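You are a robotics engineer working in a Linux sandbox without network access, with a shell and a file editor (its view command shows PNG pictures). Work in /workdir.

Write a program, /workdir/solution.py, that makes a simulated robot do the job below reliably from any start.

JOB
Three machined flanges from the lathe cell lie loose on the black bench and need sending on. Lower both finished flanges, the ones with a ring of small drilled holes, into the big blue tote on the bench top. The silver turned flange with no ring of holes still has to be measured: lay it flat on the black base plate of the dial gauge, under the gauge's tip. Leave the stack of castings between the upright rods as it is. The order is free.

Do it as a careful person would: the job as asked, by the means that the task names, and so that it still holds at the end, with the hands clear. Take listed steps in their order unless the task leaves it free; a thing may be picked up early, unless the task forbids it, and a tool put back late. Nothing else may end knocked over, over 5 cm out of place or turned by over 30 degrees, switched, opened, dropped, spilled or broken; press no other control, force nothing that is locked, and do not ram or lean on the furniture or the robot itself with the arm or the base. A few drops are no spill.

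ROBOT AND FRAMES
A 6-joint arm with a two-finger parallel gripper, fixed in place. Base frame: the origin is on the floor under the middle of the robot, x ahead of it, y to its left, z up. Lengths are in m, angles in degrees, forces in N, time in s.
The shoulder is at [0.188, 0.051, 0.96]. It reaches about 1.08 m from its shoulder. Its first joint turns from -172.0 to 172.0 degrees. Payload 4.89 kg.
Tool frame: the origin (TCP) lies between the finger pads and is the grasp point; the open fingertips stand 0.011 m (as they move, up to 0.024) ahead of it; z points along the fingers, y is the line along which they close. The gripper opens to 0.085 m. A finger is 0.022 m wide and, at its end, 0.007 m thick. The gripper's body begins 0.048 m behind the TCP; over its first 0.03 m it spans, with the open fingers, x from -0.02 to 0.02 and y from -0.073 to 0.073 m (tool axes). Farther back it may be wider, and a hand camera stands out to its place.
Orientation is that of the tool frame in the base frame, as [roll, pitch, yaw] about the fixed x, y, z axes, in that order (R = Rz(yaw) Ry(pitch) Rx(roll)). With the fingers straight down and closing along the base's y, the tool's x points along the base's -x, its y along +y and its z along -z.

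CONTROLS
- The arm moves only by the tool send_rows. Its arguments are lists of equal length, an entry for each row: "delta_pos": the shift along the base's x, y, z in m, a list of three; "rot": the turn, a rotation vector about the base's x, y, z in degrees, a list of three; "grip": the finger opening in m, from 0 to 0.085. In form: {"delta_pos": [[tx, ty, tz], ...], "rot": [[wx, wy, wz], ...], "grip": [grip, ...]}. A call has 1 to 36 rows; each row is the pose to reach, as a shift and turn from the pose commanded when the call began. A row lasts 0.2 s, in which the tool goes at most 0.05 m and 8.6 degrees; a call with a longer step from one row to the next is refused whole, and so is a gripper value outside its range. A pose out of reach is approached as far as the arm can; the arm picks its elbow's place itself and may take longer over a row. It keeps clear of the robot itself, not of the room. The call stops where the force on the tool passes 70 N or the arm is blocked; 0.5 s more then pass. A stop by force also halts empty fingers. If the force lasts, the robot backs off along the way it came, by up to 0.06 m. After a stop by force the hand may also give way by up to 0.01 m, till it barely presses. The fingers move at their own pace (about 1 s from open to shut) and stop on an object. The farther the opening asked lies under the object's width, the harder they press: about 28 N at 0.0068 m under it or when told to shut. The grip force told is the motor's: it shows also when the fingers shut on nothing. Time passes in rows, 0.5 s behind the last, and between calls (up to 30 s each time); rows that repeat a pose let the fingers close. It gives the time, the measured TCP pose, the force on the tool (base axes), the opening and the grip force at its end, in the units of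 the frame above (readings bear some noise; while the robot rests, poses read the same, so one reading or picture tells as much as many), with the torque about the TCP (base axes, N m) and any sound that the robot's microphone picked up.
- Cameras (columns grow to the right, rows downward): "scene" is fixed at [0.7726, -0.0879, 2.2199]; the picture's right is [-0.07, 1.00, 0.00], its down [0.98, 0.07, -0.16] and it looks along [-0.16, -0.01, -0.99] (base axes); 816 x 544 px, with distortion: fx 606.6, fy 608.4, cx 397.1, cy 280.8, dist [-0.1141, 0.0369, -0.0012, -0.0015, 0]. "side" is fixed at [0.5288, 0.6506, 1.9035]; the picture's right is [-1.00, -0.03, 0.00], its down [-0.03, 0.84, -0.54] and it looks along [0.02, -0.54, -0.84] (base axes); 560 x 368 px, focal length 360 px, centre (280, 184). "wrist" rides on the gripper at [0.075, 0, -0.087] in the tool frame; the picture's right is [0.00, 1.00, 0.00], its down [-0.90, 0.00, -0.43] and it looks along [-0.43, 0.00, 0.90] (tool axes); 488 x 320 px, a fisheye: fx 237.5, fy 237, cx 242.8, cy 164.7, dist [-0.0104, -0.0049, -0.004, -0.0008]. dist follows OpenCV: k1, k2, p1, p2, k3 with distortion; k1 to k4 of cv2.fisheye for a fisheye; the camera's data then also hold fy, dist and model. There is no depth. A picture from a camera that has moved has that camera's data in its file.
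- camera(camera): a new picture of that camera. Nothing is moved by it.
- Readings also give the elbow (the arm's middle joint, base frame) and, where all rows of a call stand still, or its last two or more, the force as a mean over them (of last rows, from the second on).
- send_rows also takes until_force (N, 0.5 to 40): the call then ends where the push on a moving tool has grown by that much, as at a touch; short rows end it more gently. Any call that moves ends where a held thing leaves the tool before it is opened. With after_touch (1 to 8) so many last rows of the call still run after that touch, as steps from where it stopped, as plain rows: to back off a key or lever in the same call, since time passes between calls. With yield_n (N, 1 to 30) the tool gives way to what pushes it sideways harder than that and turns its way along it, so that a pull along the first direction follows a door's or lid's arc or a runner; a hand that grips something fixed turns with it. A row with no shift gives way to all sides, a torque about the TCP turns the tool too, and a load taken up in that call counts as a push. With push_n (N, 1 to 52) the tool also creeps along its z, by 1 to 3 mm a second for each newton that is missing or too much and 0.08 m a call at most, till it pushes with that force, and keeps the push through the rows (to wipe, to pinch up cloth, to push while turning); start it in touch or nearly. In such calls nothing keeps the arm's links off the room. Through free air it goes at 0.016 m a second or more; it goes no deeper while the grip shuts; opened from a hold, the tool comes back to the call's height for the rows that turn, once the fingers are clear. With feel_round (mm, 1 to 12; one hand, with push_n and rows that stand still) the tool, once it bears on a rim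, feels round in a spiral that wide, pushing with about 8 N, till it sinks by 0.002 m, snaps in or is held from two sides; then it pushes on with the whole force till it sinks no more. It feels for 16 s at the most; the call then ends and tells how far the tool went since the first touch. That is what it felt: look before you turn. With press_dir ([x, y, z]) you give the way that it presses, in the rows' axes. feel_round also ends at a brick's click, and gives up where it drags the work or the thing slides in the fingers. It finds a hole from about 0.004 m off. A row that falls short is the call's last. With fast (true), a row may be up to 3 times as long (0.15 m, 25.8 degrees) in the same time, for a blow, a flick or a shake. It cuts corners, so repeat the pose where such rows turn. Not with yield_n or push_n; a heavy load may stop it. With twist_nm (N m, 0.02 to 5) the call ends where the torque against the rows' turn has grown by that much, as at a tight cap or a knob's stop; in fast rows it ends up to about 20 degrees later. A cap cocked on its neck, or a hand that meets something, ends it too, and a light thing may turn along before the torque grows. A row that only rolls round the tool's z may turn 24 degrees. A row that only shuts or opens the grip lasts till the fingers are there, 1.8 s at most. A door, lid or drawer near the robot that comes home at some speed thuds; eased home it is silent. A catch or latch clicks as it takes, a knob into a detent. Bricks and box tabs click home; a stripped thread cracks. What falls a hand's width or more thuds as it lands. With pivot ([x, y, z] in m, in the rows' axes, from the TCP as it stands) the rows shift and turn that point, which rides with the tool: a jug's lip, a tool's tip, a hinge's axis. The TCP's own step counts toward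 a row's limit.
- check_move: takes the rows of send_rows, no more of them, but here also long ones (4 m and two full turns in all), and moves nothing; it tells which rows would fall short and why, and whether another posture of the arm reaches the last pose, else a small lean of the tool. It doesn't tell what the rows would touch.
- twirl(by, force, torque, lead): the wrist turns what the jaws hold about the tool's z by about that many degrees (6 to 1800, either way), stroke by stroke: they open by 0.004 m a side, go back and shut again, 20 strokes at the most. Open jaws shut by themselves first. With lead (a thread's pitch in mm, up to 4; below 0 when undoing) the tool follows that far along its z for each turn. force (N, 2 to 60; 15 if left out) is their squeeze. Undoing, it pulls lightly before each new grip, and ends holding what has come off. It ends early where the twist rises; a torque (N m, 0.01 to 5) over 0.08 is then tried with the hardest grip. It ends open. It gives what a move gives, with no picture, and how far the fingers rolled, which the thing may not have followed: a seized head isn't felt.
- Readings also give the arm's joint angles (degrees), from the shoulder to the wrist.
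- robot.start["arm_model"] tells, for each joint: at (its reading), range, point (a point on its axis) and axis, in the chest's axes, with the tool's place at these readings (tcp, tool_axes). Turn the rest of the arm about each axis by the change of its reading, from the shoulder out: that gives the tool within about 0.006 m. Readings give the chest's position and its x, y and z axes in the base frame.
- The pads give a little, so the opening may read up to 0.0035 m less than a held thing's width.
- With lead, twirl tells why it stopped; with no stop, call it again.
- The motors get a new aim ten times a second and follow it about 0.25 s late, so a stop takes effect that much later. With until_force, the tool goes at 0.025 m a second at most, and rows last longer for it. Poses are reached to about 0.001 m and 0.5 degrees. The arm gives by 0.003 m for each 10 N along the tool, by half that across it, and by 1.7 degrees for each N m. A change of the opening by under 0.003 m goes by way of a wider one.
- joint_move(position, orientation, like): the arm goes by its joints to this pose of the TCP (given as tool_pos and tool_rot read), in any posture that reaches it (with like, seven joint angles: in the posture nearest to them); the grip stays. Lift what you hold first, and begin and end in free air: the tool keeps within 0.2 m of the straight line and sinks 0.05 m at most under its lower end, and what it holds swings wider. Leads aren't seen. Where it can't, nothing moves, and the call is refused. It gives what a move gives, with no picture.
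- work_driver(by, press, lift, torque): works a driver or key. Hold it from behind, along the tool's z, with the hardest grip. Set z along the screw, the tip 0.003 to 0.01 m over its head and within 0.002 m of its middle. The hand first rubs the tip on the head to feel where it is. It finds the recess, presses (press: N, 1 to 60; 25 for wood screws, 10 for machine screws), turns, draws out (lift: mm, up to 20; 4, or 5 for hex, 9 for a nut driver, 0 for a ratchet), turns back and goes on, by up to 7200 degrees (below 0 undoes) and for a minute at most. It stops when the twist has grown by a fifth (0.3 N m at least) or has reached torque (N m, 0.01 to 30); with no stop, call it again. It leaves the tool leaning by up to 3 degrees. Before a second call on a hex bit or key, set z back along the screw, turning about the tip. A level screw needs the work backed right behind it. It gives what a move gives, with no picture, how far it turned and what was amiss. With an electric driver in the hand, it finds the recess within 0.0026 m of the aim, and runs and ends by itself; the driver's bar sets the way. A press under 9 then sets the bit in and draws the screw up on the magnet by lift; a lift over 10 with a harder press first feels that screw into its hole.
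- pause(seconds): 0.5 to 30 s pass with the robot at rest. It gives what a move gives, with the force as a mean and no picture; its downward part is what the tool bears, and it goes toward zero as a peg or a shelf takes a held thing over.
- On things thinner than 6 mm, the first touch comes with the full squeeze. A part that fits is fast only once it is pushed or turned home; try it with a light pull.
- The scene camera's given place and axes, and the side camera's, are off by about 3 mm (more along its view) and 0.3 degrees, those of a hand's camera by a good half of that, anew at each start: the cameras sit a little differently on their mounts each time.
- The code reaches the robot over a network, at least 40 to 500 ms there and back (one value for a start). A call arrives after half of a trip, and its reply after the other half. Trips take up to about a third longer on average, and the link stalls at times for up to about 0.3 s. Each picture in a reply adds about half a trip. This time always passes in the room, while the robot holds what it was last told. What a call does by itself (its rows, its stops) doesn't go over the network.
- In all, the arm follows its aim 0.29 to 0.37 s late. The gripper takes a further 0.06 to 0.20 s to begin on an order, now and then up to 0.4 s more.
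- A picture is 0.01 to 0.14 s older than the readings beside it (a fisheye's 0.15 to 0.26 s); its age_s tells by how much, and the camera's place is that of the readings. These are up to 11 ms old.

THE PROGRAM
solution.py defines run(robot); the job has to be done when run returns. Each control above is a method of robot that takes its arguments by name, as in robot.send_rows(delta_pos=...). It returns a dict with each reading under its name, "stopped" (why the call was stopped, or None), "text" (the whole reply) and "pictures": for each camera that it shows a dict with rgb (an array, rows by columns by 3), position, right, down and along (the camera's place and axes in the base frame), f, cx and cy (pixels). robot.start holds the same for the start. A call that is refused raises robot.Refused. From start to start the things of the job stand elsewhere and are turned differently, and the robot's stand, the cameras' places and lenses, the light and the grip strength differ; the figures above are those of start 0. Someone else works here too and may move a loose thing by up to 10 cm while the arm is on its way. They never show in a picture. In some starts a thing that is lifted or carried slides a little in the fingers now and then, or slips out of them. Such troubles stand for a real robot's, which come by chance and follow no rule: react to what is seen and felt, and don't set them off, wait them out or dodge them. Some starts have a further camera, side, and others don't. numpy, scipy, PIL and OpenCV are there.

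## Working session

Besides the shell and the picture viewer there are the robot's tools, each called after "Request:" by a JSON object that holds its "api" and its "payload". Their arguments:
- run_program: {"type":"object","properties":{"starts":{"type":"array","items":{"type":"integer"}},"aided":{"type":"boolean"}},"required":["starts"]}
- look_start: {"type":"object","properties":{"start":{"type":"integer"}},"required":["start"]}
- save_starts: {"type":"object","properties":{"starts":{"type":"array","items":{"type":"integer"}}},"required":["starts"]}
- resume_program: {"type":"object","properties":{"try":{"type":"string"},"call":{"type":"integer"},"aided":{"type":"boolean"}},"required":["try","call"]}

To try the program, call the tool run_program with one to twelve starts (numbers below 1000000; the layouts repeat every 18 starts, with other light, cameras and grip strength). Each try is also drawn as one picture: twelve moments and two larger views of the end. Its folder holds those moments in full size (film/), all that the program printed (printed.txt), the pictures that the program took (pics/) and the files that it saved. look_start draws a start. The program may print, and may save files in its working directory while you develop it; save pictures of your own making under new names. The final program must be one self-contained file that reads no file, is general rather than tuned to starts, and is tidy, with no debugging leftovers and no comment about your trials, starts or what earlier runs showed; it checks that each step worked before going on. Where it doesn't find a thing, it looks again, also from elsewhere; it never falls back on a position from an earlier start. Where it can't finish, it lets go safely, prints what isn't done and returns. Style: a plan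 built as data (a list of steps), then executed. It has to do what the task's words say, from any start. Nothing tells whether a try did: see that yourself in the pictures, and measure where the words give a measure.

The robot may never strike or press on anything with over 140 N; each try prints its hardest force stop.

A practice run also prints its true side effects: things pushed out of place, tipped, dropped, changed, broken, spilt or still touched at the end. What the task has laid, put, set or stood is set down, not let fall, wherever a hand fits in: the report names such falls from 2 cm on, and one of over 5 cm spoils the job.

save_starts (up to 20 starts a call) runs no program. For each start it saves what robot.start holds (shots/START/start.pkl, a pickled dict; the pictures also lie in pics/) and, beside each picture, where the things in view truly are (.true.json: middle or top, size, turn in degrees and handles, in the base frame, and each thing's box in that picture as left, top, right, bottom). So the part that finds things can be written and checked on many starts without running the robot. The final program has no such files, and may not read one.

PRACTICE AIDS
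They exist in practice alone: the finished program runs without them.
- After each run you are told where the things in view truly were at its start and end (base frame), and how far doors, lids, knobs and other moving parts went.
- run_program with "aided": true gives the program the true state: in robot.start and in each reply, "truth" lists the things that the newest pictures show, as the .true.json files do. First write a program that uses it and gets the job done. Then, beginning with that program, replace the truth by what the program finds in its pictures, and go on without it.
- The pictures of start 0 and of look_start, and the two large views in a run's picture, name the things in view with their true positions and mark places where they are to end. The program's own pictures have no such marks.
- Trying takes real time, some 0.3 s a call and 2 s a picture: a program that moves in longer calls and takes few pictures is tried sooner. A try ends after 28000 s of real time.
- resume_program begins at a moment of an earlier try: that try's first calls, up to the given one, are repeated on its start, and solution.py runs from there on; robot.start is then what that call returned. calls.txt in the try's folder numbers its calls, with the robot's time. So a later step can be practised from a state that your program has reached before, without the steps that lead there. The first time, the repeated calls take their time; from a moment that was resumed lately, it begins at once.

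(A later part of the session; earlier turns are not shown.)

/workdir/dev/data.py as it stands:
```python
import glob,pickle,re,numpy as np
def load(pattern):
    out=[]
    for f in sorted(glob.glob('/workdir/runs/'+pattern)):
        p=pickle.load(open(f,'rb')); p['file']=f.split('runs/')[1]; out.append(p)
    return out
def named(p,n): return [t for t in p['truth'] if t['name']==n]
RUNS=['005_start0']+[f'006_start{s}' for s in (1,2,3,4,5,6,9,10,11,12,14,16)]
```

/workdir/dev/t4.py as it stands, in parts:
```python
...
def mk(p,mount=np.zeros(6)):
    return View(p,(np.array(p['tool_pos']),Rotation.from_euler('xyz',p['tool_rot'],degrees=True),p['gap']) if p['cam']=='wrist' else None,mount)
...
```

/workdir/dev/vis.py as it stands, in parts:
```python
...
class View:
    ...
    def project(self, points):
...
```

Request:
{"api": "run_program", "payload": {"starts": [108,110,111,114,117,118,130,131,133,134,139,141]}}

```text
start 108: the program ran to its end; ended at 301 s after 133 calls; force stops 0; side effects: none; picture: runs/009_start108/film.png
truly, at the start (base frame, m): drilled flange middle [0.58, -0.185, 0.866], turned -90.0 degrees; finished parts box middle [0.585, 0.256, 0.94], turned 78.0 degrees; drilled flange middle [0.58, -0.37, 0.866], turned -90.0 degrees; turned flange middle [0.67, -0.64, 0.866], turned 85.0 degrees; gauge table top [0.875, -0.2, 0.89], turned -90.0 degrees
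truly, at the end (base frame, m): drilled flange middle [0.53, 0.178, 0.87], turned -96.0 degrees; finished parts box middle [0.585, 0.256, 0.94], turned 78.0 degrees; drilled flange middle [0.639, 0.332, 0.87], turned 27.0 degrees; turned flange middle [0.875, -0.203, 0.906], turned 80.0 degrees; gauge table top [0.875, -0.2, 0.89], turned -90.0 degrees; gauge plunger middle [0.947, -0.2, 1.054], slid to 0.002 (shut 0.0, open 0.018); gauge needle middle [0.933, -0.209, 1.021], turned to 71.0 degrees (shut -5.0, open 660.0); dial gauge middle [0.905, -0.2, 0.98], turned -90.0 degrees; cast flange middle [0.91, -0.515, 1.089], turned 44.0 degrees; cast flange middle [0.91, -0.515, 1.115], turned 90.0 degrees; cast flange middle [0.91, -0.516, 1.063], turned -23.0 degrees; cast flange middle [0.91, -0.515, 1.037], turned -90.0 degrees; cast flange middle [0.91, -0.516, 1.141], turned 157.0 degrees; cast flange middle [0.909, -0.515, 1.011], turned -136.0 degrees; cast flange middle [0.91, -0.515, 1.167], turned -136.0 degrees; cast flange middle [0.91, -0.516, 0.985], turned 157.0 degrees
truly, parts that move: gauge plunger slides from 0 (shut) to 18 (open) mm: -0 at the start, -0 to 5 on the way, 2 at the end; gauge needle turns from -5 (shut) to 660 (open) degrees: -0 at the start, -0 to 71 on the way, 71 at the end
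Done.

start 110: the program ran to its end; ended at 285 s after 126 calls; force stops 0; side effects: none; picture: runs/009_start110/film.png
truly, at the start (base frame, m): drilled flange middle [0.529, -0.049, 0.866], turned -3.0 degrees; finished parts box middle [0.654, 0.283, 0.94], turned 82.0 degrees; drilled flange middle [0.58, -0.27, 0.866], turned -90.0 degrees; turned flange middle [0.545, -0.519, 0.866], turned 65.0 degrees; gauge table top [0.875, -0.1, 0.89], turned -90.0 degrees
truly, at the end (base frame, m): drilled flange middle [0.702, 0.365, 0.87], turned -13.0 degrees; finished parts box middle [0.654, 0.283, 0.94], turned 82.0 degrees; drilled flange middle [0.604, 0.202, 0.87], turned -92.0 degrees; turned flange middle [0.875, -0.102, 0.906], turned 63.0 degrees; gauge table top [0.875, -0.1, 0.89], turned -90.0 degrees; bronze bush middle [0.95, 0.333, 0.864], turned -70.0 degrees; bronze bush middle [0.95, 0.375, 0.864], turned -90.0 degrees; bronze bush middle [0.95, 0.291, 0.864], turned -50.0 degrees; bronze bush middle [0.995, 0.355, 0.864], turned -30.0 degrees; bronze bush middle [0.995, 0.313, 0.864], turned -10.0 degrees; rubber stamp middle [0.77, 0.7, 0.889], turned -90.0 degrees; ink pad middle [0.968, 0.56, 0.858], turned 180.0 degrees
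truly, parts that move: gauge plunger slides from 0 (shut) to 18 (open) mm: -0 at the start, -0 to 3.7 on the way, 2 at the end; gauge needle turns from -5 (shut) to 660 (open) degrees: -0 at the start, -0 to 71 on the way, 71 at the end; parts scale tare button slides from 0 (shut) to 2 (open) mm: -0 at the start, -0 to -0 on the way, -0 at the end
Done.

start 111: the program ran to its end; ended at 285 s after 127 calls; force stops 0; side effects: none; picture: runs/009_start111/film.png
truly, at the start (base frame, m): drilled flange middle [0.63, -0.135, 0.866], turned -90.0 degrees; finished parts box middle [0.7, 0.3, 0.94], turned -139.0 degrees; drilled flange middle [0.716, -0.357, 0.866], turned 13.0 degrees; turned flange middle [0.59, -0.62, 0.866], turned -101.0 degrees; gauge table top [0.925, -0.15, 0.89], turned -90.0 degrees
truly, at the end (base frame, m): drilled flange middle [0.659, 0.215, 0.87], turned -84.0 degrees; finished parts box middle [0.7, 0.3, 0.94], turned -139.0 degrees; drilled flange middle [0.742, 0.385, 0.87], turned 162.0 degrees; turned flange middle [0.927, -0.151, 0.906], turned -102.0 degrees; gauge table top [0.925, -0.15, 0.89], turned -90.0 degrees; bronze bush middle [1.0, 0.241, 0.864], turned -50.0 degrees; bronze bush middle [1.0, 0.283, 0.864], turned -70.0 degrees; bronze bush middle [1.0, 0.325, 0.864], turned -90.0 degrees; bronze bush middle [1.045, 0.263, 0.864], turned -10.0 degrees; bronze bush middle [1.045, 0.305, 0.864], turned -30.0 degrees
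truly, parts that move: gauge plunger slides from 0 (shut) to 18 (open) mm: -0 at the start, -0 to 5.4 on the way, 2 at the end; gauge needle turns from -5 (shut) to 660 (open) degrees: -0 at the start, -0 to 71 on the way, 71 at the end
Done.

start 114: the program ran to its end; ended at 349 s after 163 calls; force stops 0; side effects: none; picture: runs/009_start114/film.png
truly, at the start (base frame, m): drilled flange middle [0.63, -0.185, 0.866], turned -90.0 degrees; finished parts box middle [0.681, 0.142, 0.94], turned 16.0 degrees; drilled flange middle [0.647, -0.423, 0.866], turned 26.0 degrees; turned flange middle [0.684, -0.68, 0.866], turned -168.0 degrees; gauge table top [0.925, -0.2, 0.89], turned -90.0 degrees
truly, at the end (base frame, m): drilled flange middle [0.754, 0.201, 0.87], turned -83.0 degrees; finished parts box middle [0.681, 0.142, 0.94], turned 16.0 degrees; drilled flange middle [0.607, 0.082, 0.87], turned -10.0 degrees; turned flange middle [0.925, -0.201, 0.906], turned -172.0 degrees; gauge table top [0.925, -0.2, 0.89], turned -90.0 degrees; bronze bush middle [1.0, 0.191, 0.864], turned -50.0 degrees
truly, parts that move: gauge plunger slides from 0 (shut) to 18 (open) mm: -0 at the start, -0 to 5.6 on the way, 2 at the end; gauge needle turns from -5 (shut) to 660 (open) degrees: -0 at the start, -0 to 71 on the way, 71 at the end
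Could not carry a drilled flange into the tote: the flange slipped out of the fingers.
Done.

start 117: the program ran to its end; ended at 254 s after 127 calls; force stops 0; side effects: none; picture: runs/009_start117/film.png
truly, at the start (base frame, m): drilled flange middle [0.58, -0.085, 0.866], turned -90.0 degrees; finished parts box middle [0.595, 0.212, 0.94], turned -179.0 degrees; drilled flange middle [0.58, -0.27, 0.866], turned -90.0 degrees; turned flange middle [0.627, -0.499, 0.866], turned -19.0 degrees; gauge table top [0.875, -0.1, 0.89], turned -90.0 degrees
truly, at the end (base frame, m): drilled flange middle [0.68, 0.25, 0.87], turned -86.0 degrees; finished parts box middle [0.595, 0.212, 0.94], turned -179.0 degrees; drilled flange middle [0.509, 0.174, 0.87], turned -143.0 degrees; turned flange middle [0.875, -0.102, 0.906], turned -17.0 degrees; gauge table top [0.875, -0.1, 0.89], turned -90.0 degrees
truly, parts that move: gauge plunger slides from 0 (shut) to 18 (open) mm: -0 at the start, -0 to 5.2 on the way, 2 at the end; gauge needle turns from -5 (shut) to 660 (open) degrees: -0 at the start, -0 to 71 on the way, 71 at the end
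Done.

start 118: the program ran to its end; ended at 290 s after 135 calls; force stops 0; side effects: none; picture: runs/009_start118/film.png
truly, at the start (base frame, m): drilled flange middle [0.53, -0.135, 0.866], turned -90.0 degrees; finished parts box middle [0.571, 0.176, 0.94], turned -10.0 degrees; drilled flange middle [0.53, -0.32, 0.866], turned -90.0 degrees; turned flange middle [0.497, -0.539, 0.866], turned 7.0 degrees; gauge table top [0.825, -0.15, 0.89], turned -90.0 degrees
truly, at the end (base frame, m): drilled flange middle [0.481, 0.155, 0.87], turned -87.0 degrees; finished parts box middle [0.571, 0.176, 0.94], turned -10.0 degrees; drilled flange middle [0.663, 0.196, 0.87], turned 15.0 degrees; turned flange middle [0.824, -0.153, 0.906], turned 9.0 degrees; gauge table top [0.825, -0.15, 0.89], turned -90.0 degrees
truly, parts that move: gauge plunger slides from 0 (shut) to 18 (open) mm: -0 at the start, -0 to 5.4 on the way, 2 at the end; gauge needle turns from -5 (shut) to 660 (open) degrees: -0 at the start, -0 to 71 on the way, 71 at the end
Done.

start 130: the program ran to its end; ended at 301 s after 127 calls; force stops 0; side effects: none; picture: runs/009_start130/film.png
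truly, at the start (base frame, m): drilled flange middle [0.551, -0.135, 0.866], turned 0.0 degrees; finished parts box middle [0.691, 0.153, 0.94], turned 175.0 degrees; drilled flange middle [0.58, -0.332, 0.866], turned -3.0 degrees; turned flange middle [0.659, -0.603, 0.866], turned 96.0 degrees; gauge table top [0.875, -0.15, 0.89], turned -90.0 degrees
truly, at the end (base frame, m): drilled flange middle [0.781, 0.181, 0.87], turned 3.0 degrees; finished parts box middle [0.691, 0.153, 0.94], turned 175.0 degrees; drilled flange middle [0.601, 0.123, 0.87], turned -9.0 degrees; turned flange middle [0.876, -0.15, 0.906], turned 101.0 degrees; gauge table top [0.875, -0.15, 0.89], turned -90.0 degrees; gauge plunger middle [0.947, -0.15, 1.054], slid to 0.002 (shut 0.0, open 0.018); gauge needle middle [0.933, -0.159, 1.021], turned to 71.0 degrees (shut -5.0, open 660.0); dial gauge middle [0.905, -0.15, 0.98], turned -90.0 degrees; cast flange middle [0.91, -0.465, 1.089], turned 44.0 degrees; cast flange middle [0.91, -0.465, 1.115], turned 90.0 degrees; cast flange middle [0.91, -0.466, 1.063], turned -23.0 degrees; cast flange middle [0.91, -0.465, 1.037], turned -90.0 degrees; cast flange middle [0.91, -0.466, 1.141], turned 157.0 degrees; cast flange middle [0.909, -0.465, 1.011], turned -136.0 degrees; cast flange middle [0.91, -0.465, 1.167], turned -136.0 degrees; cast flange middle [0.91, -0.466, 0.985], turned 157.0 degrees
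truly, parts that move: gauge plunger slides from 0 (shut) to 18 (open) mm: -0 at the start, -0 to 4.4 on the way, 2 at the end; gauge needle turns from -5 (shut) to 660 (open) degrees: -0 at the start, -0 to 71 on the way, 71 at the end
Done.

start 131: the program ran to its end; ended at 472 s after 205 calls; force stops 0; side effects: none; picture: runs/009_start131/film.png
truly, at the start (base frame, m): drilled flange middle [0.53, -0.185, 0.866], turned -90.0 degrees; finished parts box middle [0.561, 0.279, 0.94], turned 11.0 degrees; drilled flange middle [0.528, -0.38, 0.866], turned -2.0 degrees; turned flange middle [0.531, -0.657, 0.866], turned -81.0 degrees; gauge table top [0.825, -0.2, 0.89], turned -90.0 degrees
truly, at the end (base frame, m): drilled flange middle [0.652, 0.258, 0.87], turned -88.0 degrees; finished parts box middle [0.561, 0.279, 0.94], turned 11.0 degrees; drilled flange middle [0.47, 0.299, 0.87], turned -132.0 degrees; turned flange middle [0.825, -0.202, 0.906], turned -73.0 degrees; gauge table top [0.825, -0.2, 0.89], turned -90.0 degrees; bronze bush middle [0.9, 0.275, 0.864], turned -90.0 degrees; bronze bush middle [0.9, 0.233, 0.864], turned -70.0 degrees; bronze bush middle [0.9, 0.191, 0.864], turned -50.0 degrees; bronze bush middle [0.945, 0.255, 0.864], turned -30.0 degrees; bronze bush middle [0.945, 0.213, 0.864], turned -10.0 degrees; rubber stamp middle [0.72, 0.6, 0.889], turned -90.0 degrees; ink pad middle [0.918, 0.46, 0.858], turned 180.0 degrees
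truly, parts that move: gauge plunger slides from 0 (shut) to 18 (open) mm: -0 at the start, -0 to 5.3 on the way, 2 at the end; gauge needle turns from -5 (shut) to 660 (open) degrees: -0 at the start, -0 to 71 on the way, 71 at the end
Could not carry a drilled flange into the tote: the flange slipped out of the fingers.
Could not lift the plain flange: the flange slipped out of the fingers.
Done.

start 133: the program ran to its end; ended at 366 s after 166 calls; force stops 0; side effects: none; picture: runs/009_start133/film.png
truly, at the start (base frame, m): drilled flange middle [0.58, -0.135, 0.866], turned -90.0 degrees; finished parts box middle [0.62, 0.332, 0.94], turned 70.0 degrees; drilled flange middle [0.536, -0.371, 0.866], turned -105.0 degrees; turned flange middle [0.555, -0.609, 0.866], turned 100.0 degrees; gauge table top [0.875, -0.15, 0.89], turned -90.0 degrees
truly, at the end (base frame, m): drilled flange middle [0.624, 0.237, 0.87], turned -80.0 degrees; finished parts box middle [0.62, 0.332, 0.94], turned 70.0 degrees; drilled flange middle [0.616, 0.424, 0.87], turned 69.0 degrees; turned flange middle [0.876, -0.152, 0.906], turned 100.0 degrees; gauge table top [0.875, -0.15, 0.89], turned -90.0 degrees; gauge plunger middle [0.947, -0.15, 1.054], slid to 0.002 (shut 0.0, open 0.018); gauge needle middle [0.933, -0.159, 1.021], turned to 71.0 degrees (shut -5.0, open 660.0); dial gauge middle [0.905, -0.15, 0.98], turned -90.0 degrees; cast flange middle [0.91, -0.465, 1.089], turned 44.0 degrees; cast flange middle [0.91, -0.466, 1.063], turned -23.0 degrees; cast flange middle [0.91, -0.465, 1.115], turned 90.0 degrees; cast flange middle [0.91, -0.465, 1.037], turned -90.0 degrees; cast flange middle [0.91, -0.466, 1.141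], turned 157.0 degrees; cast flange middle [0.909, -0.465, 1.011], turned -136.0 degrees; cast flange middle [0.91, -0.465, 1.167], turned -136.0 degrees; cast flange middle [0.91, -0.466, 0.985], turned 157.0 degrees
truly, parts that move: gauge plunger slides from 0 (shut) to 18 (open) mm: -0 at the start, -0 to 6.8 on the way, 2 at the end; gauge needle turns from -5 (shut) to 660 (open) degrees: -0 at the start, -0 to 71 on the way, 71 at the end; parts scale tare button slides from 0 (shut) to 2 (open) mm: -0 at the start, -0 to -0 on the way, -0 at the end
Could not lift a drilled flange: the flange slipped out of the fingers.
Done.

start 134: the program ran to its end; ended at 1602 s after 672 calls; force stops 0; side effects: none; picture: runs/009_start134/film.png
truly, at the start (base frame, m): drilled flange middle [0.58, -0.135, 0.866], turned -90.0 degrees; finished parts box middle [0.624, 0.278, 0.94], turned -167.0 degrees; drilled flange middle [0.58, -0.32, 0.866], turned -90.0 degrees; turned flange middle [0.518, -0.581, 0.866], turned -93.0 degrees; gauge table top [0.875, -0.15, 0.89], turned -90.0 degrees
truly, at the end (base frame, m): drilled flange middle [0.547, 0.221, 0.87], turned -72.0 degrees; finished parts box middle [0.624, 0.278, 0.94], turned -167.0 degrees; drilled flange middle [0.597, 0.003, 0.866], turned 63.0 degrees; turned flange middle [0.518, -0.581, 0.866], turned -93.0 degrees; gauge table top [0.875, -0.15, 0.89], turned -90.0 degrees
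truly, parts that move: gauge plunger slides from 0 (shut) to 18 (open) mm: -0 at the start, -0 to -0 on the way, -0 at the end; gauge needle turns from -5 (shut) to 660 (open) degrees: -0 at the start, -0 to -0 on the way, -0 at the end
Could not carry a drilled flange into the tote: the flange slipped out of the fingers.
Could not look the bench over: there is no clear way.
Could not look the bench over: there is no clear way.
Could not look the bench over: there is no clear way.
Could not look the bench over: there is no clear way.
Could not look the bench over: there is no clear way.
Could not look the bench over: there is no clear way.
Could not look the bench over: there is no clear way.
Could not look the bench over: there is no clear way.
Could not look the bench over: there is no clear way.
Could not look the bench over: there is no clear way.
Could not look the bench over: there is no clear way.
Could not look the bench over: there is no clear way.
Could not look the bench over: there is no clear way.
Could not look the bench over: there is no clear way.
Could not look the bench over: there is no clear way.
Could not look the bench over: there is no clear way.
Could not look the bench over: there is no clear way.
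Could not look the bench over: there is no clear way.
Could not look the bench over: there is no clear way.
Could not look the bench over: there is no clear way.
Could not look the bench over: there is no clear way.
Could not look the bench over: there is no clear way.
Could not look the bench over: there is no clear way.
Could not look the bench over: there is no clear way.
Could not look the bench over: there is no clear way.
Could not look the bench over: there is no clear way.
Could not look the bench over: there is no clear way.
Could not look the bench over: there is no clear way.
Could not look the bench over: there is no clear way.
Not done: a drilled flange is not in the tote; the plain flange is not under the gauge.

start 139: the program ran to its end; ended at 355 s after 167 calls; force stops 0; side effects: none; picture: runs/009_start139/film.png
truly, at the start (base frame, m): drilled flange middle [0.615, -0.073, 0.866], turned 97.0 degrees; finished parts box middle [0.669, 0.253, 0.94], turned -92.0 degrees; drilled flange middle [0.601, -0.299, 0.866], turned 103.0 degrees; turned flange middle [0.7, -0.548, 0.866], turned 6.0 degrees; gauge table top [0.875, -0.1, 0.89], turned -90.0 degrees
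truly, at the end (base frame, m): drilled flange middle [0.709, 0.339, 0.87], turned 89.0 degrees; finished parts box middle [0.669, 0.253, 0.94], turned -92.0 degrees; drilled flange middle [0.629, 0.168, 0.87], turned 97.0 degrees; turned flange middle [0.875, -0.102, 0.906], turned 8.0 degrees; gauge table top [0.875, -0.1, 0.89], turned -90.0 degrees; bronze bush middle [0.95, 0.333, 0.864], turned -70.0 degrees; bronze bush middle [0.95, 0.291, 0.864], turned -50.0 degrees; bronze bush middle [0.95, 0.375, 0.864], turned -90.0 degrees; bronze bush middle [0.995, 0.313, 0.864], turned -10.0 degrees; bronze bush middle [0.995, 0.355, 0.864], turned -30.0 degrees; ink pad middle [0.968, 0.56, 0.858], turned 180.0 degrees; rubber stamp middle [0.77, 0.7, 0.889], turned -90.0 degrees
truly, parts that move: gauge plunger slides from 0 (shut) to 18 (open) mm: -0 at the start, -0 to 5.1 on the way, 2 at the end; gauge needle turns from -5 (shut) to 660 (open) degrees: -0 at the start, -0 to 183.1 on the way, 71 at the end; parts scale tare button slides from 0 (shut) to 2 (open) mm: -0 at the start, -0 to -0 on the way, -0 at the end
Could not lift a drilled flange: the flange slipped out of the fingers.
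Done.

start 141: the program ran to its end; ended at 261 s after 126 calls; force stops 0; side effects: none; picture: runs/009_start141/film.png
truly, at the start (base frame, m): drilled flange middle [0.612, -0.147, 0.866], turned -174.0 degrees; finished parts box middle [0.649, 0.137, 0.94], turned 3.0 degrees; drilled flange middle [0.554, -0.375, 0.866], turned 165.0 degrees; turned flange middle [0.688, -0.618, 0.866], turned -11.0 degrees; gauge table top [0.875, -0.2, 0.89], turned -90.0 degrees
truly, at the end (base frame, m): drilled flange middle [0.732, 0.177, 0.87], turned -173.0 degrees; finished parts box middle [0.649, 0.137, 0.94], turned 3.0 degrees; drilled flange middle [0.563, 0.094, 0.87], turned 101.0 degrees; turned flange middle [0.876, -0.202, 0.906], turned -7.0 degrees; gauge table top [0.875, -0.2, 0.89], turned -90.0 degrees; bronze bush middle [0.95, 0.191, 0.864], turned -50.0 degrees; bronze bush middle [0.95, 0.233, 0.864], turned -70.0 degrees
truly, parts that move: gauge plunger slides from 0 (shut) to 18 (open) mm: -0 at the start, -0 to 5.1 on the way, 2 at the end; gauge needle turns from -5 (shut) to 660 (open) degrees: -0 at the start, -0 to 71 on the way, 71 at the end
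Done.
```

```bash
cd /workdir/runs/009_start134; n=$(grep -n SETBACK log.txt | head -1 | cut -d: -f1); sed -n "$((n-8)),$((n+48))p" log.txt | cut -c1-210
```

```text
#75 154.2 grip n2 [0.6086, -0.2784, 0.8676] [-179.8, 0.0, 145.9] e[-0.7, 0.0, 0.7] F[0.5, 0.3, 1.3] gap 0.078 43.8 
#76 156.6 lift n8 [0.6081, -0.2781, 0.921] [180.0, 0.1, 145.9] e[-0.5, 0.3, -1.6] F[0.7, -0.3, -5.8] gap 0.078 43.7 
#77 pic 32 wrist lift>measure_hold 
    fit_flange -> (F([581.7, -319.6, 935.3] t0.2 D), 0.755) [0.0s]
    hold [-1.4, -49.2, -14.3] [-0.2, -0.2]
    choose_tote_spot -> (F([701.4, 332.7, 886.0] t0.0), 76.812) [0.1s]
#78 159.7 carry_to_tote>travel n10 [0.608, -0.2791, 1.0924] [180.0, 0.1, 145.9] e[-0.1, -1.0, 1.9] F[-0.8, 0.2, -6.7] gap 0.078 42.9 
#79 162.6 carry_to_tote>travel n20 [0.6096, 0.0155, 1.0893] [-179.8, 0.1, -159.5] e[-5.5, -299.2, -1.2] F[-0.1, 1.8, 0.1] gap 0.0 29.5 stopped in row 11: the held thing left the tool; the commanded pose is hear
SETBACK the flange slipped out of the fingers
#80 165.4 let_go_safely>withdraw n10 [0.6091, 0.014, 1.1497] [-179.8, 0.1, -159.5] e[-0.3, -1.7, 0.4] F[0.7, 0.3, 0.0] gap 0.0 30.9 
#81 167.7 let_go_safely>withdraw n2 [0.6091, 0.014, 1.1496] [-179.8, 0.1, -159.5] e[0.0, 0.0, -0.1] F[-0.9, 0.5, -0.2] gap 0.0852 0.0 
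#82 170.1 survey>look_from>travel n8 [0.6104, 0.0135, 1.2489] [-179.8, 0.1, -159.5] e[1.3, -0.5, -1.1] F[0.2, -0.2, -0.4] gap 0.0852 0.1 
#83 173.3 survey>look_from>travel n12 [0.5006, 0.2505, 1.2508] [180.0, 14.9, 179.9] e[0.6, 0.5, 0.8] F[0.3, 0.7, -0.3] gap 0.0852 0.1 
#84 pic 33 wrist survey>look_from 
#85 177.1 survey>look_from>travel n14 [0.4987, -0.0999, 1.2522] [179.9, 14.9, 179.9] e[-1.3, 0.1, 1.4] F[0.2, 0.7, -0.2] gap 0.0852 0.0 
#86 pic 34 wrist survey>look_from 
#87 181.0 survey>look_from>travel n14 [0.5005, -0.4513, 1.2495] [180.0, 15.3, -180.0] e[0.5, -1.3, -2.7] F[-0.5, 0.1, -0.7] gap 0.0852 0.0 
#88 pic 35 wrist survey>look_from 
#89 pic 36 scene survey 
#90 pic 37 side survey 
    spot_tote -> (0.668, T([620.0, 275.0] 12.0)) [0.7s]
#91 188.4 survey>measure_tote>look_from>travel n25 [0.6131, 0.3044, 1.2518] [-179.9, 0.0, 101.9] e[-0.7, 0.1, 1.8] F[-0.4, -0.3, -0.2] gap 0.0852 0.1 
#92 pic 38 wrist survey>measure_tote>look_from 
    fit_tote -> (T([624.6, 277.1] 12.7), 0.717) [0.0s]
#93 192.8 survey>measure_gauge>look_from>travel n17 [0.7469, -0.152, 1.251] [179.9, 11.9, -179.8] e[0.6, -0.3, -0.8] F[0.6, 0.0, 0.2] gap 0.0852 0.1 
#94 195.4 survey>measure_gauge>look_from>travel n9 [0.7467, -0.1523, 1.1185] [179.9, 11.9, -179.8] e[0.4, -0.6, -0.5] F[-0.9, -0.5, -1.3] gap 0.0852 0.1 
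#95 pic 39 wrist survey>measure_gauge>look_from 
#96 202.9 survey>find_flanges>look_at>look_from>travel n17 [0.4954, -0.553, 1.1202] [-179.7, 0.2, 127.8] e[-2.2, 1.3, 1.7] F[-0.1, -1.1, 0.5] gap 0.0852 0.1 
#97 204.9 survey>find_flanges>look_at>look_from>travel n6 [0.4993, -0.5548, 1.0887] [179.8, -0.1, 127.8] e[1.7, -0.5, -1.3] F[0.3, 1.6, 1.0] gap 0.0852 0.0 
#98 pic 40 wrist survey>find_flanges>look_at>look_from 
    fit_flange -> (F([518.1, -581.0, 882.5] t1.2), 0.963) [0.0s]
    fit_flange -> (F([518.1, -581.3, 883.4] t0.0), 0.979) [0.0s]
    hole_evidence -> 0.022 [0.0s]
#99 210.9 survey>find_flanges>look_at>look_from>travel n25 [0.5686, 0.2384, 1.0908] [-179.9, 0.0, 39.7] e[-0.5, 1.2, 0.8] F[0.3, -0.6, 0.3] gap 0.0852 0.0 
#100 pic 41 wrist survey>find_flanges>look_at>look_from 
    fit_flange -> (F([548.0, 219.9, 885.7] t0.2), 1.000) [0.0s]
    fit_flange -> (F([547.9, 220.0, 885.6] t0.0), 1.000) [0.0s]
    hole_evidence -> 1.000 [0.0s]
SETBACK there is no clear way
#101 214.2 let_go_safely>withdraw n10 [0.568, 0.2369, 1.1502] [-179.9, 0.0, 39.8] e[-0.7, -1.4, -0.6] F[0.8, 0.4, 0.1] gap 0.0852 0.2 
#102 216.5 survey>look_from>travel n8 [0.5694, 0.2369, 1.2496] [-179.9, 0.0, 39.8] e[1.4, 0.0, -0.4] F[0.5, -0.2, 0.1] gap 0.0852 0.0 
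#103 222.3 survey>look_from>travel n25 [0.4996, 0.2504, 1.2502] [180.0, 15.0, -180.0] e[-0.4, 0.4, 0.2] F[0.4, 0.2, 0.1] gap 0.0852 0.1 
#104 pic 42 wrist survey>look_from 
#105 226.1 survey>look_from>travel n14 [0.501, -0.0995, 1.2501] [179.9, 15.0, 179.9] e[1.0, 0.5, -0.1] F[-0.9, 0.2, -0.4] gap 0.0852 0.1 
#106 pic 43 wrist survey>look_from 
#107 229.8 survey>look_from>travel n14 [0.4991, -0.4504, 1.2495] [179.9, 15.0, 179.9] e[-0.9, -0.4, -0.6] F[0.0, -0.1, -0.2] gap 0.0852 0.1 
#108 pic 44 wrist survey>look_from 
#109 pic 45 scene survey 
#110 pic 46 side survey 
    spot_tote -> (0.670, T([620.0, 275.0] 12.0)) [0.7s]
#111 237.0 survey>measure_tote>look_from>travel n25 [0.6133, 0.3045, 1.2516] [-179.6, 0.1, 102.2] e[-0.5, 0.2, 1.6] F[-0.2, 0.9, 0.0] gap 0.0852 0.0 
#112 pic 47 wrist survey>measure_tote>look_from 
    fit_tote -> (T([624.8, 276.9] 13.1), 0.650) [0.0s]
#113 241.4 survey>measure_gauge>look_from>travel n17 [0.7467, -0.1514, 1.2501] [179.7, 11.9, 179.8] e[0.4, 0.3, -1.5] F[-0.2, 0.1, -1.2] gap 0.0852 0.0 
#114 244.0 survey>measure_gauge>look_from>travel n9 [0.7471, -0.1517, 1.1201] [-179.7, 12.0, 179.9] e[0.8, -0.0, 1.1] F[0.3, 0.3, 0.1] gap 0.0852 0.1 
#115 pic 48 wrist survey>measure_gauge>look_from 
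#116 251.7 survey>find_flanges>look_at>look_from>travel n17 [0.4968, -0.5555, 1.1204] [179.6, -0.1, 128.0] e[-0.8, -1.2, 0.3] F[0.4, 0.1, 0.5] gap 0.0852 0.0 
```

View /workdir/runs/009_start134/film.png

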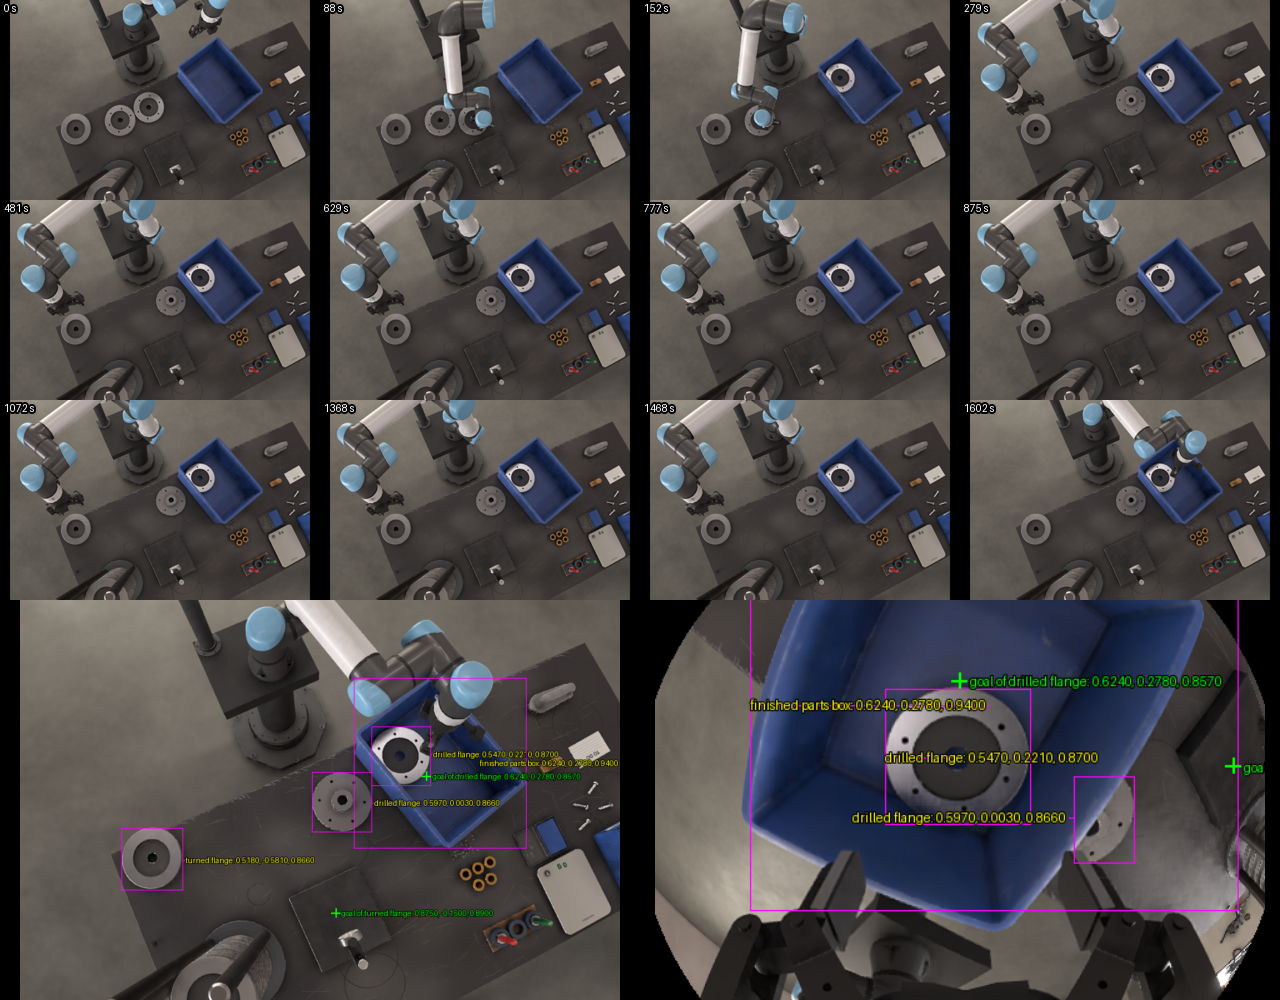

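```bash
cd /workdir/dev; cat t4.py | head -20; cat t12.py | head -30; python3 - <<'EOF'
import pickle, numpy as np, cv2
from t4 import mk
from vis import *
ims=[]
for n in (42,43,45,46,47,48):
    p=pickle.load(open(f'../runs/009_start134/p{n:03d}.pkl','rb'))
    v=mk(p,None); c=v.project(np.array([0.597,0.003,0.86]))
    s=0.15*v.focal[0]/np.linalg.norm(v.origin-[0.597,0.003,0.86])
    M=np.array([[200/s,0,200-200/s*c[0]],[0,200/s,200-200/s*c[1]]])
    ims.append(cv2.warpAffine(np.asarray(p['rgb']),M,(400,400),flags=cv2.INTER_CUBIC))
cv2.imwrite('/tmp/a.png',np.vstack([np.hstack(ims[:3]),np.hstack(ims[3:])])[...,::-1])
EOF
```

```text
from data import *
from vis import *
from PIL import Image
import time
def mk(p,mount=np.zeros(6)):
    return View(p,(np.array(p['tool_pos']),Rotation.from_euler('xyz',p['tool_rot'],degrees=True),p['gap']) if p['cam']=='wrist' else None,mount)
if __name__=='__main__':
  ims=[]
  for pat in ('005_start0/p02*','005_start0/p26*','006_start5/p12*','006_start6/p07*'):
    p=load(pat)[0]; v=mk(p); im=p['rgb'].copy(); m=np.isnan(v.grey); im[m]=im[m]//2+np.array([90,0,0],np.uint8); ims.append(im)
  Image.fromarray(np.vstack([np.hstack(ims[:2]),np.hstack(ims[2:])])).resize((1464,960)).save('../pics/z.png')
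  t0=time.time()
  for r in RUNS:
    for p in load(r+'/p0[1-4]*'):
        v=mk(p); hits=spot_flanges(v,least=0.15)
        T=[np.array(t['centre']) for t in p['truth'] if t['name'][:3] in('dri','tur')]
        s=''
        for sc,c in hits[:5]:
            d=min(level_distance(c,t) for t in T); s+=f' {sc:.2f}'+(f'({d*1000:.0f})' if d<0.02 else '(X)')
        print(p['file'][4:22],p['cam'],len(T),s)
from t4 import *
import re,os,json
def surveys(run):
    """groups of picture numbers for each first sweep"""
    out=[];cur=[]
    for l in open(run+'/log.txt'):
        m=re.match(r'#\d+ pic (\d+) (\w+) (\S+)',l)
        if m and m[3] in('survey>look_from','survey'): cur.append(int(m[1]))
        elif 'spot_tote' in l:
            if 4<=len(cur)<=5: out.append(cur)
            cur=[]
    return out
def pic(run,n): return pickle.load(open(f'{run}/p{n:03d}.pkl','rb'))
from t11 import layout
RUNS2=sorted(glob.glob('/workdir/runs/00[78]_*'))
def truth(run):
    L=layout(int(run.split('start')[1])%18)
    return np.array([t for t in L if t['name'][:3]=='gau'][0]['top']),[t for t in L if t['name'][:3]=='fin'][0]
if __name__=='__main__':
  for run in RUNS2:
    g,T=truth(run); S=surveys(run); V=[mk(pic(run,n)) for n in S[0]]
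    dial=at_height(g+[0.06,0,0],DIAL_Z)
    pts=bench_points(0.006,DIAL_Z); E=np.array([dial_evidence(v,pts,180.,0.012) for v in V])
    near=level_distance(pts,dial)<0.012; far=level_distance(pts,dial)>0.08
    ev=np.sort(E[:,0],0); top2=ev[-2:].mean(0); k=np.unravel_index(np.where(far,top2,0).argmax(),far.shape)
    tote=Tote(at_height(T['centre'],TOTE_RIM_Z),T['yaw']); P=bench_points(0.01,TOTE_RIM_Z); ins=tote.outside(P)<-0.01
    print(run[-8:],'dial',[round(e[0][near].max(),2).item() for e in E],'false',E[:,0][:,k[0],k[1]].round(2),(pts[k]-dial)[:2].round(2),'| blue in',[np.nanpercentile(v.sample(v.blue,P[ins]),30).round(2).item() for v in V],'med',[np.nanmedian(v.blue).round(2).item() for v in V])
```

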